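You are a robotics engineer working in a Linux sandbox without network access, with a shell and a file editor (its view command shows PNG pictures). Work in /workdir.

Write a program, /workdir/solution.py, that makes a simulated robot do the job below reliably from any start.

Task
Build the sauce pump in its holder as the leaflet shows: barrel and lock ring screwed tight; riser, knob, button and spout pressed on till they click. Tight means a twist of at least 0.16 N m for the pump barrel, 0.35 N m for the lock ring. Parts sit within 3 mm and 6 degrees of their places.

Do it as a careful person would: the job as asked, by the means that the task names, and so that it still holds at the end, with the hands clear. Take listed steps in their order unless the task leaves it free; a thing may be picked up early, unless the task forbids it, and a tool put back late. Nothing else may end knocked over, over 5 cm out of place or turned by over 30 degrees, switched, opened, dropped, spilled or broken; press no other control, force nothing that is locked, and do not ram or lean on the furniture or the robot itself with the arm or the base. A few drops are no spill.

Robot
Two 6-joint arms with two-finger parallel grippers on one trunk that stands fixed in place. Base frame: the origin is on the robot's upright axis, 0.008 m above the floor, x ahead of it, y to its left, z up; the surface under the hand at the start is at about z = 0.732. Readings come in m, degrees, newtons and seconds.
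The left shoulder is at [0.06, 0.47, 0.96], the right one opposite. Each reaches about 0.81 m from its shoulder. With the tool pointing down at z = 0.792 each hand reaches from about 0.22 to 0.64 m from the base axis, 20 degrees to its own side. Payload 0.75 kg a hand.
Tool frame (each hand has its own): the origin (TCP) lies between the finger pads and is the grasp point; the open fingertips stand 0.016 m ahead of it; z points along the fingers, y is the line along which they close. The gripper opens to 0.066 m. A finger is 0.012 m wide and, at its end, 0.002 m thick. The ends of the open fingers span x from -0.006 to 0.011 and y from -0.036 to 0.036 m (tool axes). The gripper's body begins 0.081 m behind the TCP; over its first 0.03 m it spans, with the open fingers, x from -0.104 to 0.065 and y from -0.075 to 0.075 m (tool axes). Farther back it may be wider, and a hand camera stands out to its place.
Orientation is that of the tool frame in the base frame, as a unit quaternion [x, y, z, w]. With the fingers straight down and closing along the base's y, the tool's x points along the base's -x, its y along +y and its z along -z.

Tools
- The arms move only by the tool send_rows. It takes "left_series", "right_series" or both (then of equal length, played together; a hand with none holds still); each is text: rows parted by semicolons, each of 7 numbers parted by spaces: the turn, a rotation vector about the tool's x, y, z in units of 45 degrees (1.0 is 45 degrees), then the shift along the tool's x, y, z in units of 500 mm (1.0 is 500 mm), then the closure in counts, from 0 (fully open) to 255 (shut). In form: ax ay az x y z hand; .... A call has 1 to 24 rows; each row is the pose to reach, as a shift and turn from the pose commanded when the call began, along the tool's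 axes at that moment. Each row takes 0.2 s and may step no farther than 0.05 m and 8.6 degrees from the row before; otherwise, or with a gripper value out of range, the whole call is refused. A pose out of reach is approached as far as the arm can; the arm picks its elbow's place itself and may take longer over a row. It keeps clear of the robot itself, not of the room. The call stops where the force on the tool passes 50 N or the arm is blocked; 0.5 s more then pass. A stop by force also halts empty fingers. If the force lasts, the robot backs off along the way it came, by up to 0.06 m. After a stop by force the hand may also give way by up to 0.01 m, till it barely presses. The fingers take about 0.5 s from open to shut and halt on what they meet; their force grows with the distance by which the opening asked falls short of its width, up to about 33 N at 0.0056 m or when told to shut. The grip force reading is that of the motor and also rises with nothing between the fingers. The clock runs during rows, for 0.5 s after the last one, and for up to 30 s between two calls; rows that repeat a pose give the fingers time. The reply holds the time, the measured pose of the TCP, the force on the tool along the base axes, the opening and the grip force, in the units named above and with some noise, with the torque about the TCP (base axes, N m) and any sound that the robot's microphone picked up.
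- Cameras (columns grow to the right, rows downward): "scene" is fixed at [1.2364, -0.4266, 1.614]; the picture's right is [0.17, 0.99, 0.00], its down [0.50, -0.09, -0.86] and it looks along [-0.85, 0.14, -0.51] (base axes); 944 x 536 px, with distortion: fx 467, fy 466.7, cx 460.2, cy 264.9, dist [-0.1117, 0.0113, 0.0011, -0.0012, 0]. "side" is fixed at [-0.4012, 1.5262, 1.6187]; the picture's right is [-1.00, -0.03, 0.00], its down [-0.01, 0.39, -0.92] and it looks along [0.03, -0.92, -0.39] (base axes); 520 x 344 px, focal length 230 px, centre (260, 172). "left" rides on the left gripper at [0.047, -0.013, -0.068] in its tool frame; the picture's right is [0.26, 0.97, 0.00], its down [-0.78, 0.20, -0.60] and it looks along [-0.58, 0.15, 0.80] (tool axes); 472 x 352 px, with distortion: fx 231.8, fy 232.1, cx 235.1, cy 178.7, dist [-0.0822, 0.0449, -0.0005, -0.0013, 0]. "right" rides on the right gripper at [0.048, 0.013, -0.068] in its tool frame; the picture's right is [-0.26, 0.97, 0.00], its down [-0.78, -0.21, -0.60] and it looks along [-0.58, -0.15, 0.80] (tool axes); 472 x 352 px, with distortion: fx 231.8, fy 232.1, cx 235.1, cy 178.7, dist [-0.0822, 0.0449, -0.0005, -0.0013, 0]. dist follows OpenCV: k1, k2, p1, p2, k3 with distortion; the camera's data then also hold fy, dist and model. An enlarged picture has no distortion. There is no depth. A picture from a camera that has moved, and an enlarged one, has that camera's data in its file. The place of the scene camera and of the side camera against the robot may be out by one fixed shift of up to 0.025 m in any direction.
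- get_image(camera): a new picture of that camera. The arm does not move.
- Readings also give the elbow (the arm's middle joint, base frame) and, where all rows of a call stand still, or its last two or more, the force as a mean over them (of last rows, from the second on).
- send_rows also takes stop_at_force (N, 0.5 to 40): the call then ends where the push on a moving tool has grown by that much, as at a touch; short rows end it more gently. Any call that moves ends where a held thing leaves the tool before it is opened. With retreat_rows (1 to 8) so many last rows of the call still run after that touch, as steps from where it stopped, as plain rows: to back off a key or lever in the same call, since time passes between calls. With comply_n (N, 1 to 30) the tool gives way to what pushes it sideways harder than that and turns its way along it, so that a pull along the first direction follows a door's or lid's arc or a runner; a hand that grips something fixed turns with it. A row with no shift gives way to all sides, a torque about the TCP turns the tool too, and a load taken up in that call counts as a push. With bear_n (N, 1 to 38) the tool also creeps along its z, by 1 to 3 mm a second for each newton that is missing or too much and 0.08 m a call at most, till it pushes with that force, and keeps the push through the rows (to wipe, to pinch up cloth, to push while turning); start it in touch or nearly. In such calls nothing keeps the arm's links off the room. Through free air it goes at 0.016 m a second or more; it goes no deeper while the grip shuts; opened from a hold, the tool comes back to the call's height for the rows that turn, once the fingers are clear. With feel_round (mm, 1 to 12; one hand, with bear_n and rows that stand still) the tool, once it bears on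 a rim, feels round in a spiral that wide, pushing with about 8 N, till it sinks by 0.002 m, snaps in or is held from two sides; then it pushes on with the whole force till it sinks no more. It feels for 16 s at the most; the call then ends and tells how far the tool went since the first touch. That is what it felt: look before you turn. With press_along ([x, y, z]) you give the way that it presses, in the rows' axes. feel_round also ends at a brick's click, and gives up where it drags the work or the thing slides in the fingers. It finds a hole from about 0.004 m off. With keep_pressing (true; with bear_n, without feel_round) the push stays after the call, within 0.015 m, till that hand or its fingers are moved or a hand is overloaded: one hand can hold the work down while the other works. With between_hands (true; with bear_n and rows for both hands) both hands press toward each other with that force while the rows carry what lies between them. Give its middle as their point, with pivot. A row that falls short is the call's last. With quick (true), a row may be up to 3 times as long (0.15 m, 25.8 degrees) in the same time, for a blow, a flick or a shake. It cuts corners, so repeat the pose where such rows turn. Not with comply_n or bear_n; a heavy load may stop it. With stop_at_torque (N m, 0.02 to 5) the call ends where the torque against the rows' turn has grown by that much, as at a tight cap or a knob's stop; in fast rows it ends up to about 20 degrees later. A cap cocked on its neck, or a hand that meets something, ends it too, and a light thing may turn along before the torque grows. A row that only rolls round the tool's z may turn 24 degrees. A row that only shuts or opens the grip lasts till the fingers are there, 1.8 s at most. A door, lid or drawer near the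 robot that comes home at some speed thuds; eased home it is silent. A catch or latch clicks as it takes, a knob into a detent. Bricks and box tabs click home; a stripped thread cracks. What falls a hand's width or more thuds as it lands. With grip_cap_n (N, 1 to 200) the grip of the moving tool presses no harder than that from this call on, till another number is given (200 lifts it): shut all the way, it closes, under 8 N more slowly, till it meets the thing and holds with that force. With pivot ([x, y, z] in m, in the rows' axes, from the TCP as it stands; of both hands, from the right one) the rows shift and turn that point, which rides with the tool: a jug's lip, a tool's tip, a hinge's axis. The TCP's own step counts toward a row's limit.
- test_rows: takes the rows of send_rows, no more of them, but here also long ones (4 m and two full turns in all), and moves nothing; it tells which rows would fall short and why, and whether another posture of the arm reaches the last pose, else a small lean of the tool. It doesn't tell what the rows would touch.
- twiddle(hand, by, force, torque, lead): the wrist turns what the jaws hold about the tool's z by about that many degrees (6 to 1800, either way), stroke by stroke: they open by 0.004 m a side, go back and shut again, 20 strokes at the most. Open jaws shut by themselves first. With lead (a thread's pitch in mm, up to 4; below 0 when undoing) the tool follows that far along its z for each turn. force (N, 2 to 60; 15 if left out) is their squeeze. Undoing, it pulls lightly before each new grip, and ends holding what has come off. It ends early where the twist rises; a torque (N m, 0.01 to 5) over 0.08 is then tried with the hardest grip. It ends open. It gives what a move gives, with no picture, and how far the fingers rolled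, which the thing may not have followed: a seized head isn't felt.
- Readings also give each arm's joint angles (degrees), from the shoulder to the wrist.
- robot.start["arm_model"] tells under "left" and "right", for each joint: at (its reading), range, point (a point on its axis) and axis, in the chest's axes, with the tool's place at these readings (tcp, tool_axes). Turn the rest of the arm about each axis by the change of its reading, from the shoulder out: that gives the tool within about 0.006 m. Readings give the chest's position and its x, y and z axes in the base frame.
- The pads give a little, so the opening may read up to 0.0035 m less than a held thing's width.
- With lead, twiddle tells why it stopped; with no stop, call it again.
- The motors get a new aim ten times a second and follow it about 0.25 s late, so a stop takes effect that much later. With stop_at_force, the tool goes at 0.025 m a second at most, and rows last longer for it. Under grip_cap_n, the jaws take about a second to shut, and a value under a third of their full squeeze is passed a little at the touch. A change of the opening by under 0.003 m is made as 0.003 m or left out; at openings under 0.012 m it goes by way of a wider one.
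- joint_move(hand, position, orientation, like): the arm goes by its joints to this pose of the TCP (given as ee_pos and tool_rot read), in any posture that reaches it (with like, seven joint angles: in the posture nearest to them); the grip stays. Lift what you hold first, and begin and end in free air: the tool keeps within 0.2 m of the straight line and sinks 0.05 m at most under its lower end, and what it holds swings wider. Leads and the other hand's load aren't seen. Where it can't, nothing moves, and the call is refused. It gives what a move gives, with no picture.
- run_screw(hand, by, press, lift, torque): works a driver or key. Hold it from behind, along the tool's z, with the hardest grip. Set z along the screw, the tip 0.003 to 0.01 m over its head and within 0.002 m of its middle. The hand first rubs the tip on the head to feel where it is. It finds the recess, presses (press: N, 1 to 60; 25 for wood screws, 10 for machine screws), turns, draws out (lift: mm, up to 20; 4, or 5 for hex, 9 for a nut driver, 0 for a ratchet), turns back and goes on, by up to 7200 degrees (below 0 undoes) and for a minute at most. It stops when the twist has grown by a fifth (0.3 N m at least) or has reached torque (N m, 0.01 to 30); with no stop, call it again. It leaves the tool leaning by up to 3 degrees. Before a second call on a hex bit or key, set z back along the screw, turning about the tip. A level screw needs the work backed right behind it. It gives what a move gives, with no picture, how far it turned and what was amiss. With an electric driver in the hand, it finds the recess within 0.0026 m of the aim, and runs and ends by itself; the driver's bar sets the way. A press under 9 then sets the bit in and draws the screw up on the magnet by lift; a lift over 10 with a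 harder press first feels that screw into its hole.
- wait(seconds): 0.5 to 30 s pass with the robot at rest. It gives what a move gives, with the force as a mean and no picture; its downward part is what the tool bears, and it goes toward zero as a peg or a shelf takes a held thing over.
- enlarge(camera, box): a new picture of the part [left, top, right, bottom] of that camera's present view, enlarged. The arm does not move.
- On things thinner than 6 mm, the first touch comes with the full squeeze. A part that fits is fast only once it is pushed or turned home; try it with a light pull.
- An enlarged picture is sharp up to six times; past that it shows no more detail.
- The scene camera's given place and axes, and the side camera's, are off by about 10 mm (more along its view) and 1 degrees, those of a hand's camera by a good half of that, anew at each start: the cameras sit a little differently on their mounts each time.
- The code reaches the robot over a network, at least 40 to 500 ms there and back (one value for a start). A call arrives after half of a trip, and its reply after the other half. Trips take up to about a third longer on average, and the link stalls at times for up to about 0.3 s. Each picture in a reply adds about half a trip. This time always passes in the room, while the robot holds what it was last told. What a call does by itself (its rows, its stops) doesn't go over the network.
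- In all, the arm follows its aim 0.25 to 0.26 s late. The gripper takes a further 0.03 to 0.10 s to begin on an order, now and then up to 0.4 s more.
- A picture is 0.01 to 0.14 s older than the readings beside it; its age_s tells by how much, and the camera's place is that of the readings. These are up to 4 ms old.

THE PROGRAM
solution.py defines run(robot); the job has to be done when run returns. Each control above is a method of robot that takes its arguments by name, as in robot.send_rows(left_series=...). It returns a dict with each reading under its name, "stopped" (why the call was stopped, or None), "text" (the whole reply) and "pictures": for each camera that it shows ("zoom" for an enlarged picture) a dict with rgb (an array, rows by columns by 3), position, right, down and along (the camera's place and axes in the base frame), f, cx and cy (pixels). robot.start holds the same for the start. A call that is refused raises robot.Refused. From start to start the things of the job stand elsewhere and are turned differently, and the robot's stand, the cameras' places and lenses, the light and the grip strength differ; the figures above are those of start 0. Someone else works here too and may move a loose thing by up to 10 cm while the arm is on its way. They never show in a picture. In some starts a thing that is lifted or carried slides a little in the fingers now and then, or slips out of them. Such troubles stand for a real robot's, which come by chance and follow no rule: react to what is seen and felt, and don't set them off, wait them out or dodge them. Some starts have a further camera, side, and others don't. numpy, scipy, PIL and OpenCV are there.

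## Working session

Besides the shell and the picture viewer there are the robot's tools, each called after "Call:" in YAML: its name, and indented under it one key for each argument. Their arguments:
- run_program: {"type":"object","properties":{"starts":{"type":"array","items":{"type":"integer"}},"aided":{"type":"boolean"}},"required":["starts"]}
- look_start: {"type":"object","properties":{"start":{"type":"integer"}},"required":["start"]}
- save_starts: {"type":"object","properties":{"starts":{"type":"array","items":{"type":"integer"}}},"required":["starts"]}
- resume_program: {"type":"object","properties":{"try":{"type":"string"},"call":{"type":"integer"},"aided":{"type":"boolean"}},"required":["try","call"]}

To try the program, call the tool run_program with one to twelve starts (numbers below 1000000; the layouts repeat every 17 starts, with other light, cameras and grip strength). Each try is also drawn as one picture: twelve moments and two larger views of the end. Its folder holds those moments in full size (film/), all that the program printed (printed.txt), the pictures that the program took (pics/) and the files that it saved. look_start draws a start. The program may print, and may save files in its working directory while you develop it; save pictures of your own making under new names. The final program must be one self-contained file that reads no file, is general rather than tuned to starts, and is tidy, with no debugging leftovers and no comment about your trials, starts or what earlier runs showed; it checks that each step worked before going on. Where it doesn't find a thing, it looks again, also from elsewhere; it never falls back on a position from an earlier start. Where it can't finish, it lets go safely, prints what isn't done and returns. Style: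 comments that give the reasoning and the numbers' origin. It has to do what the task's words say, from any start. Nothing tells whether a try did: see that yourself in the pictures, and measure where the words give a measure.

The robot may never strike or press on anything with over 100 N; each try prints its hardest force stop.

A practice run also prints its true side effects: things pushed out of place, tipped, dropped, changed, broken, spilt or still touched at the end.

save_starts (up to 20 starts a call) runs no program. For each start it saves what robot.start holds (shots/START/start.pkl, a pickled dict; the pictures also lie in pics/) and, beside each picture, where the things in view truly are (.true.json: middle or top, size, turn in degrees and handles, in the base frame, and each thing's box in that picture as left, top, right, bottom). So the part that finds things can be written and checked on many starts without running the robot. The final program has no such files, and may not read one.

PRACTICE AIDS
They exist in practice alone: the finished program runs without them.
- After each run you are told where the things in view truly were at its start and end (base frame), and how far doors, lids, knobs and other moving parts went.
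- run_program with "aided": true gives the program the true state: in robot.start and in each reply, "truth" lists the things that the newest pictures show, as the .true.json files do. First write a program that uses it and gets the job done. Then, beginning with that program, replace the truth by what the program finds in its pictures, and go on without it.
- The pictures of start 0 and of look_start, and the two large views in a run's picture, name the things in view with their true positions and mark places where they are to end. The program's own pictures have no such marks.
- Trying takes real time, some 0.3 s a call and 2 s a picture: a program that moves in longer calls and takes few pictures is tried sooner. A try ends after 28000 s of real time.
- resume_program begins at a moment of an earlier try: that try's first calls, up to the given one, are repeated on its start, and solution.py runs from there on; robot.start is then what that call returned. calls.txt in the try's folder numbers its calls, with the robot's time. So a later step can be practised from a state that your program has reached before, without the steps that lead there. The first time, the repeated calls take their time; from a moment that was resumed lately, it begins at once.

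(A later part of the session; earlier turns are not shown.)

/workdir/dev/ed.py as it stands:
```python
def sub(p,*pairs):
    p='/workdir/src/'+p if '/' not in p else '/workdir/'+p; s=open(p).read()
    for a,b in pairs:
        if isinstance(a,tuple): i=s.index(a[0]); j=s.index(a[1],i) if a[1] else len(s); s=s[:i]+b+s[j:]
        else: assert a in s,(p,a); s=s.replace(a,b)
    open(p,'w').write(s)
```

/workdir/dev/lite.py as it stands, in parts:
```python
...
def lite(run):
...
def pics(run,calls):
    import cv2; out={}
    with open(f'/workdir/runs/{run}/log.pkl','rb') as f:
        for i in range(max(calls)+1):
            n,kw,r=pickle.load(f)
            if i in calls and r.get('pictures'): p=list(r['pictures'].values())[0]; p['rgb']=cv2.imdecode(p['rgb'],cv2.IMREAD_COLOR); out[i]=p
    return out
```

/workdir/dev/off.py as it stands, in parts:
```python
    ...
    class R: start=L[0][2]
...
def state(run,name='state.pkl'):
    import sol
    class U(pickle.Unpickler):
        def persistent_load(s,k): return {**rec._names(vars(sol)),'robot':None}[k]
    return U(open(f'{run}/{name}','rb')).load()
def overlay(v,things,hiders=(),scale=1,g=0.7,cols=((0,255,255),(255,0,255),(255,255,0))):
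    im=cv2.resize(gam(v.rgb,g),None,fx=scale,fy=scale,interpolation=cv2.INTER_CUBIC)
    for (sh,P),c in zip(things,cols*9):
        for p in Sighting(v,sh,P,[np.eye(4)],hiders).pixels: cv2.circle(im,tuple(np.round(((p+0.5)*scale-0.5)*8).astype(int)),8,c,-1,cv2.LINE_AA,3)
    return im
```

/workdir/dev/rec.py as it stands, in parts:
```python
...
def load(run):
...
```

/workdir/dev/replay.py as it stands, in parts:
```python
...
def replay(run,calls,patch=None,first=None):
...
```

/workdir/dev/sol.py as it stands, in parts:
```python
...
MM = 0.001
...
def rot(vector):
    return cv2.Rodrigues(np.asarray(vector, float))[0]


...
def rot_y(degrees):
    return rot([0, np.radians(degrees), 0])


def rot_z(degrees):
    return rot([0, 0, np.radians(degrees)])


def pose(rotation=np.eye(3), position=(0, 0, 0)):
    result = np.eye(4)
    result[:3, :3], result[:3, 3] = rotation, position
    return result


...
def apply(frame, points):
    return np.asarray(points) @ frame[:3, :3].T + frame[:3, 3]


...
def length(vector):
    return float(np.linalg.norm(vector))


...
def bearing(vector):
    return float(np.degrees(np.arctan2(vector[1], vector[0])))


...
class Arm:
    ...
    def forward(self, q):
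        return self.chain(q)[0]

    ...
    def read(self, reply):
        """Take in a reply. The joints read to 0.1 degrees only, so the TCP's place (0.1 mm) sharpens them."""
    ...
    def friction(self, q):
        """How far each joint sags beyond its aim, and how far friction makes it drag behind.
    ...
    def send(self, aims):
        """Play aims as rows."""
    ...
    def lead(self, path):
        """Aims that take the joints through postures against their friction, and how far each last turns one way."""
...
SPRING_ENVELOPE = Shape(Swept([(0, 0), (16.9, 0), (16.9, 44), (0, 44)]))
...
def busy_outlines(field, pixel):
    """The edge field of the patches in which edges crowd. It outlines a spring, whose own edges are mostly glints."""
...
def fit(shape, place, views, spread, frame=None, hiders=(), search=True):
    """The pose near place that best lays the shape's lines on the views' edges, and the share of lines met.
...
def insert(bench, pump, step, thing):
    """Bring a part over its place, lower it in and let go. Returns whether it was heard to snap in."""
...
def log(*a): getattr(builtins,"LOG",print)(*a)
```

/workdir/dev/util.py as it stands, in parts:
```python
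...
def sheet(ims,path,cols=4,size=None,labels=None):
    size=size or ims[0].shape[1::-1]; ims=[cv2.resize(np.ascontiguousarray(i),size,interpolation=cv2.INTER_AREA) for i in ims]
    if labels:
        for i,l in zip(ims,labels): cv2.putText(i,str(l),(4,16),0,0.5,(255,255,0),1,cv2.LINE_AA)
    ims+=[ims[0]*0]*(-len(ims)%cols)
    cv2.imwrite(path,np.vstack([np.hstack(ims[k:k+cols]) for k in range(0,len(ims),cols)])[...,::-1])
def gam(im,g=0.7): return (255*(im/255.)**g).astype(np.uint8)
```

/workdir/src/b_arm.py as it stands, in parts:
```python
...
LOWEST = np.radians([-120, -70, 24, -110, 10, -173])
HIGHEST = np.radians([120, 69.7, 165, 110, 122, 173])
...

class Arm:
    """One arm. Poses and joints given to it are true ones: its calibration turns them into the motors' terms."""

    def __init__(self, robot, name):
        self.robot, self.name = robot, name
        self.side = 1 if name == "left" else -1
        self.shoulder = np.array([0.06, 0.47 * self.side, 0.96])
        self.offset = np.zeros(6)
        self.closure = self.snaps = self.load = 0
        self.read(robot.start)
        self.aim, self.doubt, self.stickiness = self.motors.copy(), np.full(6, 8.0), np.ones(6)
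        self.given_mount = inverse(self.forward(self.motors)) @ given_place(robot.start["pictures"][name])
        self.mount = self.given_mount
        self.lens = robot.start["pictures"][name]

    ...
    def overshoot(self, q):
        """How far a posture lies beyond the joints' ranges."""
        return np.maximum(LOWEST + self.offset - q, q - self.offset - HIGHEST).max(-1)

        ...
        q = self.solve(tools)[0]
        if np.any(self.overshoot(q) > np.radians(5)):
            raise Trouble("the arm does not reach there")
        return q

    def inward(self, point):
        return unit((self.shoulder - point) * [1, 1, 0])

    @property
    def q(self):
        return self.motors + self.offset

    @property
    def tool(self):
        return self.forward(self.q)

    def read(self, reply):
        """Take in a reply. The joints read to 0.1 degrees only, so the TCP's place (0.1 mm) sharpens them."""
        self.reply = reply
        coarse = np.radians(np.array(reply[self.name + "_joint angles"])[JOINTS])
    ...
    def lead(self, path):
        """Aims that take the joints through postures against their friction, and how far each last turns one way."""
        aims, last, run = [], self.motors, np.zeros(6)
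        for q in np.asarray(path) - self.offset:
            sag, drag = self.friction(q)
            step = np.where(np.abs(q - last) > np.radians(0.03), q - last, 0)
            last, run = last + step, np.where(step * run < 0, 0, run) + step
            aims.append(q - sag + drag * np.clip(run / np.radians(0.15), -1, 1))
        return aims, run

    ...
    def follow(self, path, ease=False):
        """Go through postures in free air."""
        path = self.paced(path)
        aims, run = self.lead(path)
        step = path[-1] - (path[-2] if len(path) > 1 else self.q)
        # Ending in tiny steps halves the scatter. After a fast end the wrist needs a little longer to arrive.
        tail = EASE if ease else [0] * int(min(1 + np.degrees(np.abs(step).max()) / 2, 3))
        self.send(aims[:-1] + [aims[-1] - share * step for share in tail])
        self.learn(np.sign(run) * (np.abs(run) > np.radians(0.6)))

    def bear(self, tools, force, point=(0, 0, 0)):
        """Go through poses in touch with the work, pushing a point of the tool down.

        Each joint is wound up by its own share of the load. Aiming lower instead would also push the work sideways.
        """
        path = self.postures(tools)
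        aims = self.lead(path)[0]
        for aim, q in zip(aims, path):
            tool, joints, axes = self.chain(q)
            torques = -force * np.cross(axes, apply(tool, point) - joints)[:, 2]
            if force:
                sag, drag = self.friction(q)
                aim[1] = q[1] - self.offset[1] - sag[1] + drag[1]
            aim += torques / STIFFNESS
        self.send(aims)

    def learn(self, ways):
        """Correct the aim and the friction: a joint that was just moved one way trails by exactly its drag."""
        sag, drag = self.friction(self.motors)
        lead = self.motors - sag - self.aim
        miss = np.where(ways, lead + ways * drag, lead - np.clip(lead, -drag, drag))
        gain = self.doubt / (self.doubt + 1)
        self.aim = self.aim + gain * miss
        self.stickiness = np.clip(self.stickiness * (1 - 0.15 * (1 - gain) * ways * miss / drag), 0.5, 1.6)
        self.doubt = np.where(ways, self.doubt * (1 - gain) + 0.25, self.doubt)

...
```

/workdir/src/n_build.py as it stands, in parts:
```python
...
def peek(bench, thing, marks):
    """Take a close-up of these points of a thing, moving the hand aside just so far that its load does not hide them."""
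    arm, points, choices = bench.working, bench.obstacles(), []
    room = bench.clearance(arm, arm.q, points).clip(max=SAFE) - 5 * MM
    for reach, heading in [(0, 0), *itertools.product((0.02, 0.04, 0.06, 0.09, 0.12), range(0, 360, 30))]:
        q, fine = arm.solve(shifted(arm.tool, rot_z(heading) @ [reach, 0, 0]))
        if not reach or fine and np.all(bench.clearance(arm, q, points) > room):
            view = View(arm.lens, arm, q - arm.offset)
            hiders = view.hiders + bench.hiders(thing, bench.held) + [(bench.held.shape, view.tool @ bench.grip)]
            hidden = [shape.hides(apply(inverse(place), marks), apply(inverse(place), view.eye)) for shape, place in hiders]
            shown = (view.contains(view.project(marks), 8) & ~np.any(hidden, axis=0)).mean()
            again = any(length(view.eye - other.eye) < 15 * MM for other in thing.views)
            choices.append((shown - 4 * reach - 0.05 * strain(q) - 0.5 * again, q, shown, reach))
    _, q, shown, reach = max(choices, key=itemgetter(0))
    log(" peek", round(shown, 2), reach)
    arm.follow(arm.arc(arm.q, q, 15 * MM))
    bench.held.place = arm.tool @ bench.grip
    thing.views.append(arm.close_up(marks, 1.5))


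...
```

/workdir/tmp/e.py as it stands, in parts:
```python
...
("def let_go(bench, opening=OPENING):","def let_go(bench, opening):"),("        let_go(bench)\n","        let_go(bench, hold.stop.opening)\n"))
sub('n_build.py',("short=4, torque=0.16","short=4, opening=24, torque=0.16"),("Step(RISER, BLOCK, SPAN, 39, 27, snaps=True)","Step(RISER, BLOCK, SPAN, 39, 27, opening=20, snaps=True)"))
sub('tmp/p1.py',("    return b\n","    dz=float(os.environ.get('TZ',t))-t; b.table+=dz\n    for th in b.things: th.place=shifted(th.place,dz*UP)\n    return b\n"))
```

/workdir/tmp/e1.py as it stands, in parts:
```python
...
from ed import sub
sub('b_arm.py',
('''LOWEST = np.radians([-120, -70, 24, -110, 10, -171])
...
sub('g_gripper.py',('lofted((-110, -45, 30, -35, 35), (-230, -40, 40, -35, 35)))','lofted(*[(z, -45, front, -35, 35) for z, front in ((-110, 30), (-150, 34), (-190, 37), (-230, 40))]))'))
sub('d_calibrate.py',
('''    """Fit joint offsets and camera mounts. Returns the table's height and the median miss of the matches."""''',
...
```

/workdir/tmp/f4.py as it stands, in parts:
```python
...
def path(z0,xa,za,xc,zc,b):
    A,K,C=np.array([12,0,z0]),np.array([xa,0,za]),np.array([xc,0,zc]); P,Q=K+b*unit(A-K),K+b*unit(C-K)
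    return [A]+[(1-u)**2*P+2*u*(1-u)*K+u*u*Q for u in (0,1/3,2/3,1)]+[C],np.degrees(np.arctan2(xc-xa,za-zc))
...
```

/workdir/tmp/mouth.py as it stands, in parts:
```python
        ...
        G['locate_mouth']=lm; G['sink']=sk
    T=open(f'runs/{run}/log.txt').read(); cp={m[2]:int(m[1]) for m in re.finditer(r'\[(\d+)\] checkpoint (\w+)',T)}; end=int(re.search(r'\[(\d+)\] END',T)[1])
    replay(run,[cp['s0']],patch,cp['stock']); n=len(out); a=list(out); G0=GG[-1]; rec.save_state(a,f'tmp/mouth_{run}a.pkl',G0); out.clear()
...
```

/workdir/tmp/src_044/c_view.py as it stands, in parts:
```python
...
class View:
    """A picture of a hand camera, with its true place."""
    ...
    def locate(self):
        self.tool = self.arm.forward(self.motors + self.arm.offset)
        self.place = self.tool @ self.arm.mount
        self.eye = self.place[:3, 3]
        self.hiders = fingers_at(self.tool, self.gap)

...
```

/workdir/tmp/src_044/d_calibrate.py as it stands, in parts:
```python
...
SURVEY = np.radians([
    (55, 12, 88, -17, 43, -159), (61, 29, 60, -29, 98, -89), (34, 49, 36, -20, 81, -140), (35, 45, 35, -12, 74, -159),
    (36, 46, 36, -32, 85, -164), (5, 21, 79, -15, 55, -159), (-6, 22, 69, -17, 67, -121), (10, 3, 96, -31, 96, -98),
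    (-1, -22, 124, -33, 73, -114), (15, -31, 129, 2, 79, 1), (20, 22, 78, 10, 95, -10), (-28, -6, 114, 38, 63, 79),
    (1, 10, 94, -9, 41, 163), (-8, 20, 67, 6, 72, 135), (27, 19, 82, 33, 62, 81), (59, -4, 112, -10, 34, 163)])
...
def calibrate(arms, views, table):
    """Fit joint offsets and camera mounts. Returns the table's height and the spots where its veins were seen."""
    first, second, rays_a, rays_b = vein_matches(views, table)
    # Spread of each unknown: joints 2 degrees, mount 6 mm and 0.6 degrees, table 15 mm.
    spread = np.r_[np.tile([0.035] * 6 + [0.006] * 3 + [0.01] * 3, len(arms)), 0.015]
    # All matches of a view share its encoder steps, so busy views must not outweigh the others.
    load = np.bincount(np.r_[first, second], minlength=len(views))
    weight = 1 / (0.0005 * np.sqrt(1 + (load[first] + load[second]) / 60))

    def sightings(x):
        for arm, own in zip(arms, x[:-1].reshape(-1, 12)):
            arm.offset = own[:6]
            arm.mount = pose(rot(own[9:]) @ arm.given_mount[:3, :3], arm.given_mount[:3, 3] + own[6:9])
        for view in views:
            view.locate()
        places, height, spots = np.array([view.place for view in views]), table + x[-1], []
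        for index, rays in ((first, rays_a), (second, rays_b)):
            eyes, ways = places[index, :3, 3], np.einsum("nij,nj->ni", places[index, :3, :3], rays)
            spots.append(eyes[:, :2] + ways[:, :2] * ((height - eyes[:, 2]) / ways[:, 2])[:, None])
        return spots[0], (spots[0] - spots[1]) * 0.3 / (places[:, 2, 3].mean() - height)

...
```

```bash
cd /workdir && cat > tmp/j2.py <<'E'
import sys; sys.path.insert(0,'dev')
from replay import *
import numpy as np,re
for run in sys.argv[1:]:
  D=[]
  def patch(G,R):
    A=G['Arm']; send,lead=A.send,A.lead
    def l(s,path):
        s.want=np.asarray(path)[-1]-s.offset; s.was=s.motors; r=lead(s,path); s.run=r[1]; return r
    def f(s,aims):
        fr=sys._getframe(1); names=[]
        while fr and len(names)<5: names.append(fr.f_code.co_name); fr=fr.f_back
        send(s,aims)
        if names[0]=='set_gap': return
        sag,drag=s.friction(s.motors)
        D.append(dict(call=R.calls,arm=s.name,by=names,n=len(aims),want=s.want,was=s.was,run=s.run,q=s.motors,aim=s.aim,sag=sag,drag=drag,st=s.stickiness,load=s.load,F=s.force,miss=(s.forward(s.motors)-s.forward(s.want))[:3,3],step=(s.forward(s.motors)-s.forward(s.was))[:3,3]))
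    A.send,A.lead=f,l
  txt=open(f'runs/{run}/log.txt').read()
  replay(run,[5000],patch,int(re.search(r'\[(\d+)\] checkpoint stock',txt)[1]))
  pickle.dump(D,open(f'tmp/j_{run}.pkl','wb'))
E
export OMP_NUM_THREADS=1; time (python3 tmp/j2.py 045_start{49,50,52,54,73} & python3 tmp/j2.py 045_start{57,58,59,60}; wait); cat > tmp/j3.py <<'E'
import pickle,glob,numpy as np
np.set_printoptions(linewidth=200,suppress=True,precision=2)
D=[]
for f in sorted(glob.glob('tmp/j_045*.pkl')):
    d=pickle.load(open(f,'rb'))
    for i,x in enumerate(d):
        x['r']=f[-6:-4]
        x['k']='settle' if x['by'][1]=='settle' else 'sink' if 'sink' in x['by'] and i+2<len(d) and all('sink' in y['by'] and y['step'][2]<-.002 for y in d[i+1:i+3]) else 'travel' if x['by'][0]=='follow' else ''
    D+=d
for k in('travel','settle','sink'):
    S=[x for x in D if x['k']==k]; m=np.array([x['miss'] for x in S])*1e3
    print(k,len(S),'miss mean',m.mean(0),'sd',m.std(0))
    run=np.degrees([x['run'] for x in S]); e=np.degrees([x['q']-x['want'] for x in S])
    for j in range(5):
        edges=[-999,-.6,-.15,-.03,.03,.15,.6,999]
        print('  j',j,' | '.join('%4d %5.2f±%.2f'%(s.sum(),e[s,j].mean(),e[s,j].std()) if s.sum()>3 else ' '*15 for a,b in zip(edges,edges[1:]) for s in [(run[:,j]>a)&(run[:,j]<=b)]))
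E
python3 tmp/j3.py
```

```text
valve block: it is no longer there
valve ball: the hand does not get there
pump barrel: it does not go in
The spout was pressed on firmly, but no click was heard.
colour button: it slipped out of the fingers
The colour button was pressed on firmly, but no click was heard.
spout: it slipped out of the fingers
valve ball: it does not come down to the table
riser pipe: it does not go in
riser pipe: it does not go in
spout: it is no longer there
valve ball: the hand does not get there
valve block: it is no longer there
spout: it does not go in
spout: it does not go in
spout: it does not go in
spout: it does not go in
spout: it does not go in
spout: it does not go in
spout: it does not go in
045_start73 replay ended 1031 Trouble('it does not go in')
travel 1475 miss mean [-0.01  0.08 -0.14] sd [1.11 1.05 2.21]
  j 0  472 -0.04±0.20 |   82 -0.01±0.11 |   35  0.02±0.09 |  317  0.00±0.04 |   30 -0.03±0.06 |   39 -0.03±0.10 |  500 -0.00±0.13
  j 1  788  0.05±0.35 |   51 -0.01±0.27 |    7  0.03±0.12 |   26  0.02±0.05 |   14  0.11±0.26 |   25 -0.06±0.30 |  564 -0.04±0.34
  j 2  594  0.03±0.63 |  107 -0.44±0.54 |   52 -0.19±0.38 |   25 -0.07±0.30 |    9  0.14±0.43 |   66  0.00±0.38 |  622 -0.07±0.44
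  j 3  397  0.02±0.30 |  119 -0.05±0.17 |   90 -0.01±0.16 |  232  0.04±0.16 |   90  0.01±0.19 |  122  0.12±0.21 |  425  0.06±0.32
  j 4  489  0.03±0.36 |   21 -0.07±0.28 |                 |   24  0.02±0.31 |   16  0.07±0.32 |   26 -0.02±0.31 |  898  0.03±0.38
settle 918 miss mean [ 0.1   0.05 -0.15] sd [1.01 1.03 2.27]
  j 0  104 -0.00±0.10 |  116 -0.02±0.08 |  166  0.01±0.07 |  169 -0.00±0.04 |  146 -0.01±0.07 |  120  0.02±0.09 |   97  0.00±0.08
  j 1    7 -0.04±0.22 |   50  0.00±0.23 |   35  0.02±0.17 |    4  0.07±0.10 |   43 -0.01±0.18 |  151  0.11±0.25 |  628  0.04±0.26
  j 2  145 -0.16±0.48 |  102 -0.40±0.62 |   51 -0.50±0.55 |                 |   31 -0.06±0.44 |  125  0.18±0.40 |  461  0.03±0.41
  j 3  152  0.03±0.33 |  125 -0.04±0.16 |  162 -0.01±0.13 |   67  0.03±0.10 |  190  0.03±0.14 |  156  0.03±0.20 |   66  0.02±0.28
  j 4  840 -0.01±0.33 |   22  0.01±0.26 |   10 -0.15±0.14 |                 |    8 -0.08±0.16 |    9  0.07±0.25 |   28  0.06±0.31
sink 636 miss mean [ 0.1  -0.02 -0.37] sd [0.58 0.6  1.77]
  j 0                 |    6 -0.01±0.05 |  136  0.03±0.03 |  359  0.00±0.03 |  121 -0.03±0.05 |   13 -0.01±0.08 |                
  j 1                 |   11  0.12±0.25 |   16  0.10±0.19 |   12  0.16±0.30 |  207 -0.01±0.14 |  360  0.02±0.16 |   29  0.02±0.17
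  j 2    5  0.03±0.15 |   14 -0.23±0.17 |   31 -0.20±0.21 |    6 -0.01±0.03 |   55 -0.03±0.18 |  366  0.07±0.26 |  159  0.08±0.39
  j 3   12 -0.12±0.27 |   74 -0.02±0.21 |  121 -0.03±0.14 |   83 -0.00±0.09 |  226  0.03±0.13 |  114  0.03±0.22 |    6 -0.19±0.18
  j 4  255 -0.10±0.29 |  366 -0.09±0.25 |   12 -0.07±0.12 |                 |                 |                 |                
real	9m6.995s
user	14m57.988s
sys	0m4.658s
```

```bash
cd /workdir && cat >> tmp/j3.py <<'E'
print()
for k in('travel','settle','sink'):
  for lo,hi in((20,45),(45,60),(60,80),(80,170)):
    S=[x for x in D if x['k']==k and lo<np.degrees(x['q'][2])<hi]
    run=np.degrees([x['run'][2] for x in S]); e=np.degrees([(x['q']-x['sag']-x['aim'])[2] for x in S]); dr=np.degrees([x['drag'][2] for x in S])
    edges=[-999,-3,-.6,-.15,0,.15,.6,3,999]
    print(k[:4],lo,'drag %.2f'%dr.mean(),' |'.join('%3d %5.2f±%.2f'%(s.sum(),e[s].mean(),e[s].std()) if s.sum()>3 else ' '*14 for a,b in zip(edges,edges[1:]) for s in [(run>a)&(run<=b)]))
# repeatability of the miss between successive approaches
P=np.array([(np.degrees(a['q']-a['want']),np.degrees(b['q']-b['want']),np.degrees(a['run'])) for a,b in zip(D,D[1:]) if a['k']==b['k']=='settle'])
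for j in range(5):
    for nm,s in (('short',abs(P[:,2,j])<.6),('long',abs(P[:,2,j])>=.6)): print(j,nm,s.sum(),'slope %.2f'%(P[s,0,j]@P[s,1,j]/(P[s,0,j]@P[s,0,j])),'rms %.2f -> %.2f'%(np.sqrt((P[s,0,j]**2).mean()),np.sqrt((P[s,1,j]**2).mean())))
E
python3 tmp/j3.py | tail -23
```

```text
trav 20 drag 0.39 190  0.43±0.81 | 20  0.22±0.77 | 21 -0.67±0.71 | 18 -0.22±0.53 |               | 11 -0.42±0.45 | 56 -0.43±0.53 | 32 -0.61±0.76
trav 45 drag 0.41 129  0.57±0.59 | 50  0.39±0.52 | 24 -0.03±0.48 | 17 -0.01±0.26 |               | 15 -0.32±0.45 | 53 -0.49±0.39 |140 -0.50±0.53
trav 60 drag 0.40  84  0.40±0.41 | 24  0.32±0.38 | 21  0.08±0.36 | 10  0.07±0.19 |               | 16 -0.34±0.42 | 22 -0.19±0.30 |105 -0.45±0.35
trav 80 drag 0.40  49  0.30±0.34 | 48  0.31±0.24 | 41  0.21±0.21 | 32  0.12±0.27 |  5 -0.32±0.17 | 24 -0.52±0.26 | 22 -0.49±0.25 |192 -0.47±0.31
sett 20 drag 0.41  12  0.50±0.28 | 51  0.14±0.57 | 49 -0.14±0.76 | 28 -0.38±0.57 |  6 -0.61±0.54 | 28 -0.20±0.54 | 95 -0.32±0.51 | 42 -0.29±0.58
sett 45 drag 0.42  37  0.31±0.51 | 16  0.20±0.29 |  9  0.17±0.44 |  7 -0.01±0.32 |  7 -0.16±0.51 | 41 -0.13±0.40 |186 -0.41±0.39 | 22 -0.44±0.40
sett 60 drag 0.40                |  5  0.35±0.14 | 27  0.14±0.31 |  6  0.04±0.28 |  9 -0.13±0.14 | 18 -0.27±0.26 | 45 -0.34±0.23 |  4 -0.13±0.24
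sett 80 drag 0.39                | 18  0.20±0.24 | 17  0.19±0.21 | 13 -0.02±0.18 |  9 -0.15±0.23 | 38 -0.31±0.22 | 54 -0.42±0.20 | 13 -0.44±0.21
sink 20 drag 0.41                |               |               |               |               | 20 -0.07±0.35 | 20 -0.45±0.53 |              
sink 45 drag 0.42                |               |               |               |  9 -0.02±0.28 |204 -0.35±0.30 |116 -0.33±0.40 |              
sink 60 drag 0.39                |               |  6  0.10±0.08 |  4 -0.08±0.23 | 15 -0.27±0.13 | 86 -0.34±0.24 | 20 -0.41±0.26 |              
sink 80 drag 0.39                |               |  5  0.10±0.19 | 30 -0.01±0.13 | 29 -0.23±0.11 | 56 -0.38±0.18 |               |              
0 short 397 slope 0.05 rms 0.08 -> 0.06
0 long 90 slope 0.07 rms 0.10 -> 0.09
1 short 161 slope 0.54 rms 0.26 -> 0.25
1 long 326 slope -0.02 rms 0.27 -> 0.25
2 short 183 slope 0.34 rms 0.72 -> 0.61
2 long 304 slope 0.01 rms 0.48 -> 0.43
3 short 378 slope -0.13 rms 0.16 -> 0.15
3 long 109 slope -0.07 rms 0.34 -> 0.29
4 short 29 slope 0.19 rms 0.25 -> 0.20
4 long 458 slope -0.12 rms 0.34 -> 0.32
```

```bash
cd /workdir && g(){ awk -v a=$2 -v b=$3 '{n=substr($1,2)+0} n>=a&&n<=b' runs/$1/log.txt | grep -v "stock \|checkp" | cut -c1-${4:-200}; }; g 045_start58 137 144; echo; g 045_start73 118 140;echo; g 045_start50 158 172; cat src/l_plan.py | sed -n 1,125p
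```

```text
[140]  after 0.63 [0.3  0.19 1.49] [-0.63 -0.79  0.37] [([0.491, 0.039, 0.756], -95.0, 0, [0.739, 0.773])]
[140] STEP 1 valve ball
[140] plan valve ball 0.3
[140] hold left lean 10 [ 0.37 -0.03  0.75] pick [ 56.  61.  50.  10.  64. 117.]
[143]  hover 0.42 [-1.05  1.77 -0.78] [0. 0. 0.]
[144]   settle [ 2.32 -0.44  8.53]
[144] TROUBLE the hand does not get there [([0.369, -0.04, 0.742], -123.0, 0, [0.734, 0.75]), ([0.441, -0.272, 0.742], -52.0, 0, [0.734, 0.75])] 

[118] examined valve ball [ 0.56 -0.12  0.76] 0.79 -1.4 0.79
[118] STEP 0 valve block
[118] ASIDE valve ball
[118] plan valve ball 8.8
[118] hold left lean 10 [0.52 0.05 0.77] pick [  44.   66.   36.   -4.   68. -155.]
[122]  hover 0.78 [-0.88 -1.18 -0.77] [0. 0. 0.]
[123]   settle [-1.31 -1.4   9.83]
[123] TROUBLE the hand does not get there [([0.524, 0.05, 0.755], 45.0, 0, [0.747, 0.763]), ([0.558, -0.12, 0.758], 167.0, 0, [0.75, 0.766])] 
[129] examined valve ball [0.52 0.04 0.75] 0.69 1.6 0.56
[129] found [0.52 0.05 0.75] [([0.524, 0.05, 0.755], 45.0, 0, [0.747, 0.763]), ([0.558, -0.12, 0.758], 167.0, 0, [0.75, 0.766])]
[129] plan valve ball 14.8
[129] hold left lean 20 [0.52 0.05 0.76] pick [ 47.  61.  48. -16.  57.  49.]
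[133]  hover 0.74 [ 3.09  2.83 -0.04] [0. 0. 0.]
[134]   settle [ 0.59 -1.   -0.38]
[135]  gap 0.0145 0.016
[137]  in hand 0.78 [ 0.65  0.79 -1.36] [-0. -0.  0.] 0.0145
[137] plan valve ball 3.1
[137] hold left lean 2 [0.4  0.23 0.76] put [ 35.  32. 106.   1.  40.  75.]
[139]  in hand 0.69 [-0.01  0.02  0.02] [0. 0. 0.] 0.0145

[159]  in hand 0.82 [-0.04  0.02  0.03] [-0. -0.  0.] 0.0141
[167]  path (1.9 1.5 20.9 F1) (3.7 1.5 20.3 F2) (2.0 0.6 18.4 F1) (1.8 1.7 16.9 F2) (2.1 2.2 15.9 F2) (1.5 1.0 14.2 F2) (2.3 2.0 13.6 F2) (2.0 1.2 13.0 F1)
[168] TROUBLE it does not come down to the table [([0.452, -0.423, 0.748], -112.0, 0, [0.74, 0.756]), ([0.333, -0.036, 0.782], -143.0, 3, [0.774, 0.791])] 
[168] plan valve ball 4.9
[168] hold right lean 0 [ 0.38 -0.06  0.76] put [52. 48. 74.  0. 58.  7.]
[170]  in hand 0.81 [ 0.03  0.01 -0.02] [-0.  0. -0.] 0.0141


# ---------------------------------------------------------------- planning holds
# A part may have to change hands, or to be stood up, on its way to the pump. It is then put down on a free spot of
# the table and taken anew. The cheapest chain of such holds is found by a search.

PAD_X, TIP_Z = 2.5 * MM, 16 * MM  # the middle of a pad's width, and the fingertips, in tool axes
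OPENING = 12 * MM  # how much wider than a part the fingers go round it
GRAZE = -1.5 * MM  # as a last resort the fingers may brush a neighbour by this much
STOPOVER = 3  # the cost of putting a part down on its way; a hand that leans by 35 degrees costs 1
SPINS = range(0, 360, 15)


class Pinch:
    """Where the fingers take a part: a point between them, its width there and how far the tips reach beyond it.

    They close across the z of axes, at any of the spins about it.
    """

    def __init__(self, point, width, bite, cost=0.0, spins=SPINS, axes=np.eye(3)):
        self.frame, self.width, self.bite = pose(axes, np.array(point) * MM), width * MM, bite * MM
        self.cost, self.spins = cost, spins


PINCHES = {
    BLOCK: [Pinch((0, 0, 26), 55.8, 9, 0, (0, 180)), Pinch((0, 0, 17), 55.8, 9, 1, (0, 180))],
    BALL: [Pinch((0, 0, 8), 16, 6), Pinch((0, 0, 8), 16, 3.5, 1.5)],
    BARREL: [Pinch((0, 0, 81), 53.4, 10), Pinch((0, 0, 46), 43, 10, 0.3), Pinch((0, 0, 46), 43, 5, 1.5)],
    RISER: [Pinch((0, 0, 101), 17.8, 7.5), Pinch((0, 0, 52), 23.8, 9, 0.3), Pinch((0, 0, 52), 23.8, 4, 1.3)],
    SPRING: [Pinch((0, 0, 37), 34, 8), Pinch((0, 0, 22), 34, 8, 1)],
    PISTON: [Pinch((0, 0, 86), 9, 12), Pinch((0, 0, 45), 9, 5, 1)],
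    GUIDE: [Pinch((0, 0, 20), 22, 5), Pinch((0, 0, 21), 22, 4, 0.3), Pinch((0, 0, 21.5), 22, 3, 0.7),
            Pinch((0, 0, 12), 41.8, 6, 1.5)],
    LID: [Pinch((22 + 73.3 * np.cos(a), 73.3 * np.sin(a), 10), 2.9, 6.5, 0, (np.degrees(a) + 90, np.degrees(a) - 90))
          for a in np.radians(SPINS)],
    LOCK_RING: [Pinch((0, 0, 11), 56.4, 6), Pinch((0, 0, 11), 56.4, 1, 2), Pinch((0, 0, 11), 56.4, -4, 6)],
    RING: [Pinch((0, 0, 6), 24, 4), Pinch((0, 0, 7.5), 24, 3, 0.7)],
    KNOB: [Pinch((0, 0, 19), 42, 9)],
    BUTTON: [Pinch((0, 0, 10.5), 25.8, 4), Pinch((0, 0, 11.5), 25.8, 2.5, 0.7)],
    SPOUT: [Pinch((0, 0, 19), 26.8, 9), Pinch((0, 0, 9), 26.8, 4.5, 0.7),
            Pinch((29, 0, 26.9), 8.8, 5, 1.5, range(0, 360, 20), rot_y(90))]}


@cache
def symmetries(kind, step):
    """Turns that leave a part as it is, so many degrees apart."""
    pitches = range(-60, 61, 10) if kind.symmetry == "ball" else [0]
    return np.array([turned(np.eye(4), rot_z(spin) @ rot_y(pitch), kind.shape.middle)
                     for spin in range(0, 360, 360 if kind.symmetry == "none" else step) for pitch in pitches])


@cache
def grips(kind):
    """Poses of the tool in a part's frame, less those that symmetry gives, each with its width and cost."""
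    found = []
    for pinch in PINCHES[kind]:
        for spin in pinch.spins if kind.symmetry == "none" else [0]:
            for pitch in range(0, 360, {"ball": 360, "none": 10}.get(kind.symmetry, 5)):
                tool = pinch.frame @ tool_pose((0, 0, 0), spin, pitch) @ pose(position=[-PAD_X, 0, pinch.bite - TIP_Z])
                points = apply(inverse(tool), kind.shape.skin)
                shut, body = hand_clearance(points, pinch.width)
                wide = hand_clearance(points, min(pinch.width + OPENING, FULL_GAP))[0]
                if shut > -0.6 * MM and wide > 0.5 * MM and body > 10 * MM:
                    found.append((tool, pinch.width, pinch.cost))
    return [np.array(column) for column in zip(*found)]


class Stop:
    """A pose that a part is taken or let go in, coming down from lift above, and the stop that it then settles in."""

    def __init__(self, place, cost=0.0, lift=0.025, opening=OPENING, rest=None):
        self.place, self.cost, self.lift, self.opening, self.rest = place, cost, lift, opening, rest or self


# An arm's tool on a part at a stop. grip is the number of the entry of grips().
Hold = namedtuple("Hold", "cost stop arm grip tool width gap")


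def holds_at(bench, kind, stop, tools, widths, arms, step=SPINS.step):
    """The holds that the arms reach on a part there. Upright hands with level fingers cost the least."""
    tools = stop.place @ symmetries(kind, step)[:, None] @ tools
    numbers = np.broadcast_to(np.arange(len(widths)), tools.shape[:2])
    lean, skew = np.degrees(np.arccos(-tools[..., 2, 2].clip(-1, 1))), np.degrees(np.arcsin(tools[..., 2, 1].clip(-1, 1)))
    keep = (lean < 66) & (np.abs(skew) < 50)
    tools, numbers, cost = tools[keep], numbers[keep], (lean[keep] / 35) ** 2 + np.abs(skew[keep] / 12) ** 1.5
    gaps = np.minimum(widths + stop.opening, FULL_GAP)
    tips = (tools[:, 2, :3] @ finger_corners(0).T).min(-1) - np.abs(tools[:, 2, 1]) * gaps[numbers] / 2
    body = (tools[:, 2, :3] @ HAND_BODY.points.T).min(-1) - 8 * MM
    room = np.minimum(tips, body) + tools[:, 2, 3] - min(bench.table, apply(stop.place, kind.shape.points)[:, 2].min())
    # A part held far from its centre of mass swings round between the pads.
    lever = np.cross(apply(stop.place, kind.bulk.centre) - tools[:, :3, 3] - 8 * MM * tools[:, :3, 2], tools[:, :3, 1])[:, 2]
    cost += stop.cost + 3 * ramp(room, 1.5 * MM, -2 * MM) ** 2 + (lever / (28 * MM)) ** 2
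    tools, numbers, cost = (column[room > -2 * MM] for column in (tools, numbers, cost))
    lifted = tools.copy()
    lifted[:, 2, 3] += stop.lift
    found = []
    for arm in arms:
        q, fine = arm.solve(np.array([tools, lifted, drawn_back(tools, 0.04)]))
        total = cost + strain(q).max(0) + 6 * ramp(burden(q[0], kind.bulk.mass), HEAVY - 0.05, HEAVY + 0.15) ** 2
        found += [Hold(total[k], stop, arm, numbers[k], tools[k], widths[numbers[k]], gaps[numbers[k]])
                  for k in np.nonzero(fine.all(0))[0]]
    return found


def picks(bench, thing):
    """The holds on a part where it lies. In a tight spot the fingers may open less widely."""
    return [hold for stop in (Stop(thing.place), Stop(thing.place, 1.5, opening=OPENING / 2))
            for hold in holds_at(bench, thing.kind, stop, *grips(thing.kind)[:2], bench.arms, 5)]


def puts(bench, stop):
    """The holds that bring the held part to a stop."""
    return holds_at(bench, bench.held.kind, stop, inverse(bench.grip)[None], np.array([bench.width]), [bench.working])


def elbow_room(points, tool, width, wide):
    """The least distance of these points from the hand, shut there and open on its way in and out."""
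    local, room = apply(inverse(tool), points), 1
    local = local[(local[:, 2] < 0.03) & np.all(np.abs(local[:, :2]) < np.where(local[:, 2:] < -0.05, 0.14, 0.07), axis=1)]
    for shift, gap in ((0, wide), (0, width), (0.015 * UP, wide), (0.04 * UP, wide), (-0.03 * tool[2, :3], width)):
        if room < GRAZE or not len(local):
            break
        fingers, body = hand_clearance(local + shift, gap)
        room = min(room, fingers, body - 8 * MM)
    return room
```

```bash
cd /workdir && rm -rf tmp/src_045; cp -r src tmp/src_045; cat dev/ed.py; grep -n "offset" src/*.py | grep -v "offsets\|^src/m_handle" | cut -c1-170; python3 - <<'E'
import sys; sys.path.insert(0,'dev')
from ed import sub
sub('b_arm.py',
("        self.offset = np.zeros(6)\n","        self.gain, self.offset = np.ones(6), np.zeros(6)\n"),
("        return np.maximum(LOWEST + self.offset - q, q - self.offset - HIGHEST).max(-1)","        return np.maximum(self.actual(LOWEST) - q, q - self.actual(HIGHEST)).max(-1)"),
('''    @property
    def q(self):
        return self.motors + self.offset
''','''    def actual(self, motors):
        return motors * self.gain + self.offset

    def as_read(self, q):
        return (np.asarray(q) - self.offset) / self.gain

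    @property
    def q(self):
        return self.actual(self.motors)
'''),
("        for q in np.asarray(path) - self.offset:","        for q in self.as_read(path):"),
("            aims.append(q - sag + drag * np.clip(run / np.radians(0.15), -1, 1))","            aims.append(q - sag + drag * dragged(run))"),
('''class Arm:
    """One arm.''','''def dragged(run):
    """The signed share of its drag that each joint has built up in turning so far one way. A bending elbow takes longest."""
    return np.clip(run / np.radians([0.15, 0.15, 1.5 if run[2] < 0 else 0.3, 0.15, 0.15, 0.15]), -1, 1)


class Arm:
    """One arm.'''),
("        self.learn(np.sign(run) * (np.abs(run) > np.radians(0.6)))",
 "        self.learn(dragged(run), np.abs(np.degrees(run)) > ([0.6, 0.04, 0.04, 0.6, 0.6, 0.6] if ease else 0.6))"),
("aim[1] = q[1] - self.offset[1] - sag[1] + drag[1]","aim[1] = self.as_read(q)[1] - sag[1] + drag[1]"),
("    def learn(self, ways):","    def learn(self, ways, moved):"),
("        miss = np.where(ways, lead + ways * drag,","        miss = np.where(moved, lead + ways * drag,"),
("(1 - gain) * ways * miss / drag)","(1 - gain) * moved * ways * miss / drag)"),
("        self.doubt = np.where(ways, self.doubt","        self.doubt = np.where(moved, self.doubt"),
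)
sub('c_view.py',("self.arm.forward(self.motors + self.arm.offset)","self.arm.forward(self.arm.actual(self.motors))"))
sub('n_build.py',("View(arm.lens, arm, q - arm.offset)","View(arm.lens, arm, arm.as_read(q))"))
sub('d_calibrate.py',
('''    # Spread of each unknown: joints 2 degrees, mount 6 mm and 0.6 degrees, table 15 mm.
    spread = np.r_[np.tile([0.035] * 6 + [0.006] * 3 + [0.01] * 3, len(arms)), 0.015]''',
'''    # Spread of each unknown: joints 2 degrees, mount 6 mm and 0.6 degrees, sag of shoulder and elbow 1 %, table 15 mm.
    spread = np.r_[np.tile([0.035] * 6 + [0.006] * 3 + [0.01] * 5, len(arms)), 0.015]'''),
('''x[:-1].reshape(-1, 12)):
            arm.offset = own[:6]
            arm.mount = pose(rot(own[9:]) @''','''x[:-1].reshape(len(arms), -1)):
            arm.gain = 1 + np.r_[0, own[12:], 0, 0, 0]
            arm.offset = own[:6] - (arm.gain - 1) * SURVEY.mean(0)
            arm.mount = pose(rot(own[9:12]) @'''))
E
cat > tmp/sp1.py <<'E'
import sys,re,glob,os; sys.path.insert(0,'dev')
from off import *
from lite import *
run='045_start51'; b=state('runs/'+run,'s4.pkl')['b']; L=lite(run)
for a in b.arms: a.gain=np.ones(6)
calls=[350,352,362,364]+[int(m[1])+k for m in re.finditer(r'\[(\d+)\] examined return spring \[0.51 0.28',open(f'runs/{run}/log.txt').read()) if int(m[1])>364 for k in(-2,0)][:2]
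calls=[c for c in calls if L[c][0]!='send_rows']; P=pics(run,calls); ims=[]
T=[x for x in L[352][2]['truth'] if 'spring' in x['name']][0]; print(T,calls)
V=[]
for c in calls:
    a=b.arms[L[c][1]['camera']=='right']; a.read(L[c-1][2]); V.append(View(P[c],a)); ims.append(gam(V[-1].rgb,.8))
pickle.dump(V,open('tmp/spv.pkl','wb'))
sheet(ims,'tmp/a.png',3,(472,352),[str(c) for c in calls])
E
export OMP_NUM_THREADS=1; python3 dev/build.py; python3 tmp/sp1.py
```

```text
def sub(p,*pairs):
    p='/workdir/src/'+p if '/' not in p else '/workdir/'+p; s=open(p).read()
    for a,b in pairs:
        if isinstance(a,tuple): i=s.index(a[0]); j=s.index(a[1],i) if a[1] else len(s); s=s[:i]+b+s[j:]
        else: assert a in s,(p,a); s=s.replace(a,b)
    open(p,'w').write(s)
src/b_arm.py:38:        self.offset = np.zeros(6)
src/b_arm.py:96:        return np.maximum(LOWEST + self.offset - q, q - self.offset - HIGHEST).max(-1)
src/b_arm.py:113:        return self.motors + self.offset
src/b_arm.py:171:        for q in np.asarray(path) - self.offset:
src/b_arm.py:208:                aim[1] = q[1] - self.offset[1] - sag[1] + drag[1]
src/c_view.py:23:        self.tool = self.arm.forward(self.motors + self.arm.offset)
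src/d_calibrate.py:74:            arm.offset = own[:6]
src/e_shapes.py:41:            offset = grid - a
src/e_shapes.py:42:            share = np.clip(offset @ unit(b - a) / max(length(b - a), 1e-9), 0, 1)
src/e_shapes.py:43:            nearest = np.minimum(nearest, np.linalg.norm(offset - share[..., None] * (b - a), axis=-1))
src/e_shapes.py:44:            left = offset[..., 1] * (b - a)[0] > offset[..., 0] * (b - a)[1]
src/n_build.py:82:            view = View(arm.lens, arm, q - arm.offset)
{'name': 'return spring', 'centre': [0.509, 0.276, 0.749], 'size': [0.034, 0.034, 0.045], 'yaw': -140.0, 'tilt': 90, 'foot_top_z': [0.729, 0.769]} [350, 352, 362, 364, 496, 498]
```

View /workdir/tmp/a.png

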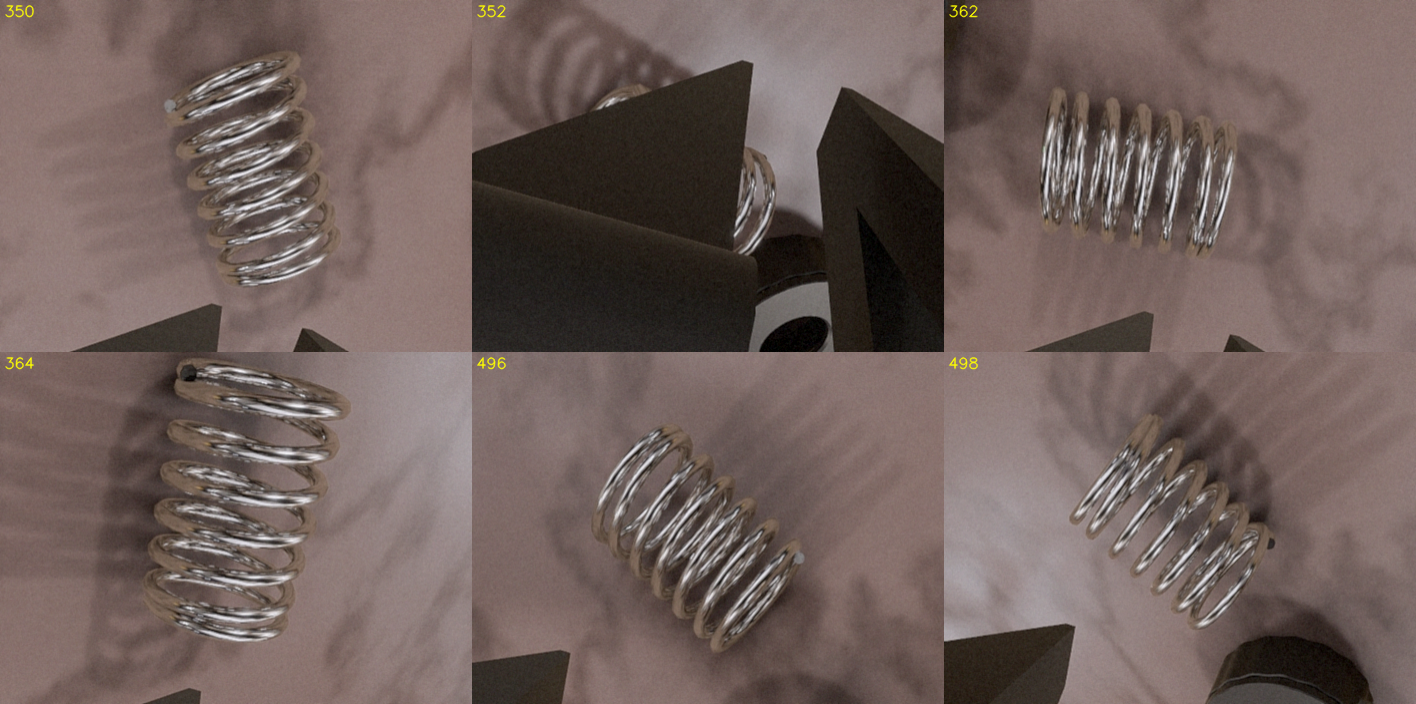

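```bash
cd /workdir && cat > tmp/sp2.py <<'E'
import sys,re,glob,os; sys.path.insert(0,'dev')
from off import *
V=pickle.load(open('tmp/spv.pkl','rb')); V=[V[k] for k in (0,2,3,4,5)]
np.set_printoptions(suppress=True,precision=1)
def P(yaw,sh,d=(0,0,0)): R=rot_z(yaw)@rot_y(90); return pose(R,np.array([.509,.276,.746])+np.array(d)*MM-R@sh.middle)
raw=[v.edges for v in V]
for v in V: v.edges=busy_outlines(v.edges,length(v.eye-[.509,.276,.746])/v.focal[0])
E=SPRING_ENVELOPE
r=[fit(E,P(y,E),V,(5,5,3,4,4,6)) for y in range(0,180,15)]; print([round(s,2) for _,s in r]); B=max(r,key=lambda e:e[1])[0]; y0=bearing(B[:3,2]); print(apply(B,E.middle)*1e3,y0)
ims=[]
for v in V:
    q,s=fit(E,P(y0+6,E,(3,-2,0)),[v],(3,3,1,1,1,4)); print(round(s,2),(apply(q,E.middle)-apply(B,E.middle))*1e3,round(bearing(q[:3,2])-y0,1)); ims.append(overlay(v,[(E,q)]))
for v in V[:1]: ims.append(np.dstack([np.clip(np.hypot(*v.edges.transpose(2,0,1))*300,0,255)]*3).astype(np.uint8))
sheet(ims,'tmp/a.png',3,(472,352),['']*6)
E
export OMP_NUM_THREADS=1; python3 tmp/sp2.py; sed -n '/^class Wire/,/^class Shape/p' src/e_shapes.py; sed -n '/^class Shape/,$p' src/e_shapes.py
```

```text
[0.08, 0.08, 0.12, 0.12, 0.1, 0.06, 0.07, 0.12, 0.26, 0.25, 0.22, 0.1]
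[509.4 280.3 749.6] 130.81611707532886
0.27 [ 0.   0.1 -1. ] 0.1
0.23 [ 1.1  0.8 -1.4] 2.4
0.23 [ 1.5  0.1 -3.7] 4.0
0.26 [ 0.   0.9 -1.1] -0.5
0.23 [-0.3 -0.  -0. ] 0.8
class Wire:
    """All points within a radius of a path: a bent tube or, if the path is one point, a ball."""

    def __init__(self, path, radius):
        path, self.radius = np.array(path, float) * MM, radius * MM
        run = np.r_[0, np.cumsum(np.linalg.norm(np.diff(path, axis=0), axis=1))]
        marks = np.linspace(0, run[-1], int(run[-1] / (0.5 * MM)) + 1)
        self.path = np.stack([np.interp(marks, run, column) for column in path.T], -1)
        self.tree = cKDTree(self.path)
        ways = unit(np.array([way for way in np.ndindex(3, 3, 3) if way != (1, 1, 1)]) - 1.0)
        self.points = (self.path[::8, None] + self.radius * ways).reshape(-1, 3)

    def depth(self, points):
        return self.tree.query(points)[0] - self.radius

    def lines(self, eye, step):
        if len(self.path) == 1:
            sight = unit(self.path - eye)
            first = unit(np.cross(sight, [0.6, 0.7, 0.1]))
            angles = np.arange(0, 2 * np.pi, step / self.radius)[:, None]
            middles, sides = self.path, np.cos(angles) * first + np.sin(angles) * np.cross(sight, first)
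        else:
            # A thin tube gets more points than its length is worth, as it tells most about the turn of its part.
            every = slice(None, None, max(int(step / (1.2 * MM)), 1))
            middles, sight = np.tile(self.path[every], (2, 1)), np.tile(unit(self.path[every] - eye), (2, 1))
            ahead = np.gradient(self.path, axis=0)[every]
            sides = unit(np.cross(sight, np.vstack([ahead, -ahead])))
        sine = self.radius / np.linalg.norm(middles - eye, axis=1, keepdims=True)
        return middles + self.radius * (sides * np.sqrt(1 - sine ** 2) - sight * sine), np.cross(sight, sides)


class Hull:
    """A convex solid, of which no lines are used."""

    def __init__(self, corners):
        self.points = np.array(corners, float) * MM
        self.faces = np.unique(ConvexHull(self.points).equations.round(6), axis=0)

    def depth(self, points):
        return (points @ self.faces[:, :3].T + self.faces[:, 3]).max(-1)


class Shape:
class Shape:
    """Solids, less cavities."""

    def __init__(self, *solids, cavities=()):
        self.solids, self.cavities = solids, cavities
        self.points = np.vstack([solid.points for solid in solids])
        self.middle = (self.points.min(0) + self.points.max(0)) / 2
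        self.radius = np.linalg.norm(self.points - self.middle, axis=1).max()

    def depth(self, points):
        inner = np.min([solid.depth(points) for solid in self.solids], axis=0)
        return np.max([inner] + [-cavity.depth(points) for cavity in self.cavities], axis=0)

    @cached_property
    def skin(self):
        """Points spread over the surface, a few millimetres apart: random ones are slid onto it."""
        spacing, chance = max(3 * MM, self.radius / 18), np.random.default_rng(0)
        points = chance.uniform(self.points.min(0) - 3 * MM, self.points.max(0) + 3 * MM, (12000, 3))
        for _ in range(3):
            slope = np.stack([self.depth(points + step) - self.depth(points - step) for step in 0.5 * MM * np.eye(3)], -1)
            points -= unit(slope) * self.depth(points)[:, None]
        points = np.vstack([self.points, points])
        points = points[np.abs(self.depth(points)) < 0.3 * MM]
        return points[np.unique(np.round(points / spacing), axis=0, return_index=True)[1]]

    def lines(self, eye, step):
        found = [piece.lines(eye, step) for piece in (*self.solids, *self.cavities)]
        points, tangents = (np.vstack(column) for column in zip(*found))
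        keep = np.abs(self.depth(points)) < 0.25 * MM
        return points[keep], tangents[keep]

    def hides(self, points, eye):
        """Whether the shape stands between these points and the eye, found by stepping along each sight line."""
        ways = unit(eye - points)
        nearest = ((self.middle - points) * ways).sum(1)
        half = self.radius ** 2 - ((points + nearest[:, None] * ways - self.middle) ** 2).sum(1)
        half = np.sqrt(np.maximum(half, 0))
        gone = np.maximum(nearest - half, 0.8 * MM)
        end = np.minimum(nearest + half, np.linalg.norm(eye - points, axis=1))
        hidden, going = np.zeros(len(points), bool), np.nonzero(gone < end)[0]
        for count in range(60):
            if not len(going):
                break
            depth = self.depth(points[going] + gone[going, None] * ways[going])
            hidden[going] = depth < -0.2 * MM
            gone[going] += np.maximum(depth, (0.6 + 0.05 * count) * MM)
            going = going[~hidden[going] & (gone[going] < end[going])]
        return hidden
```

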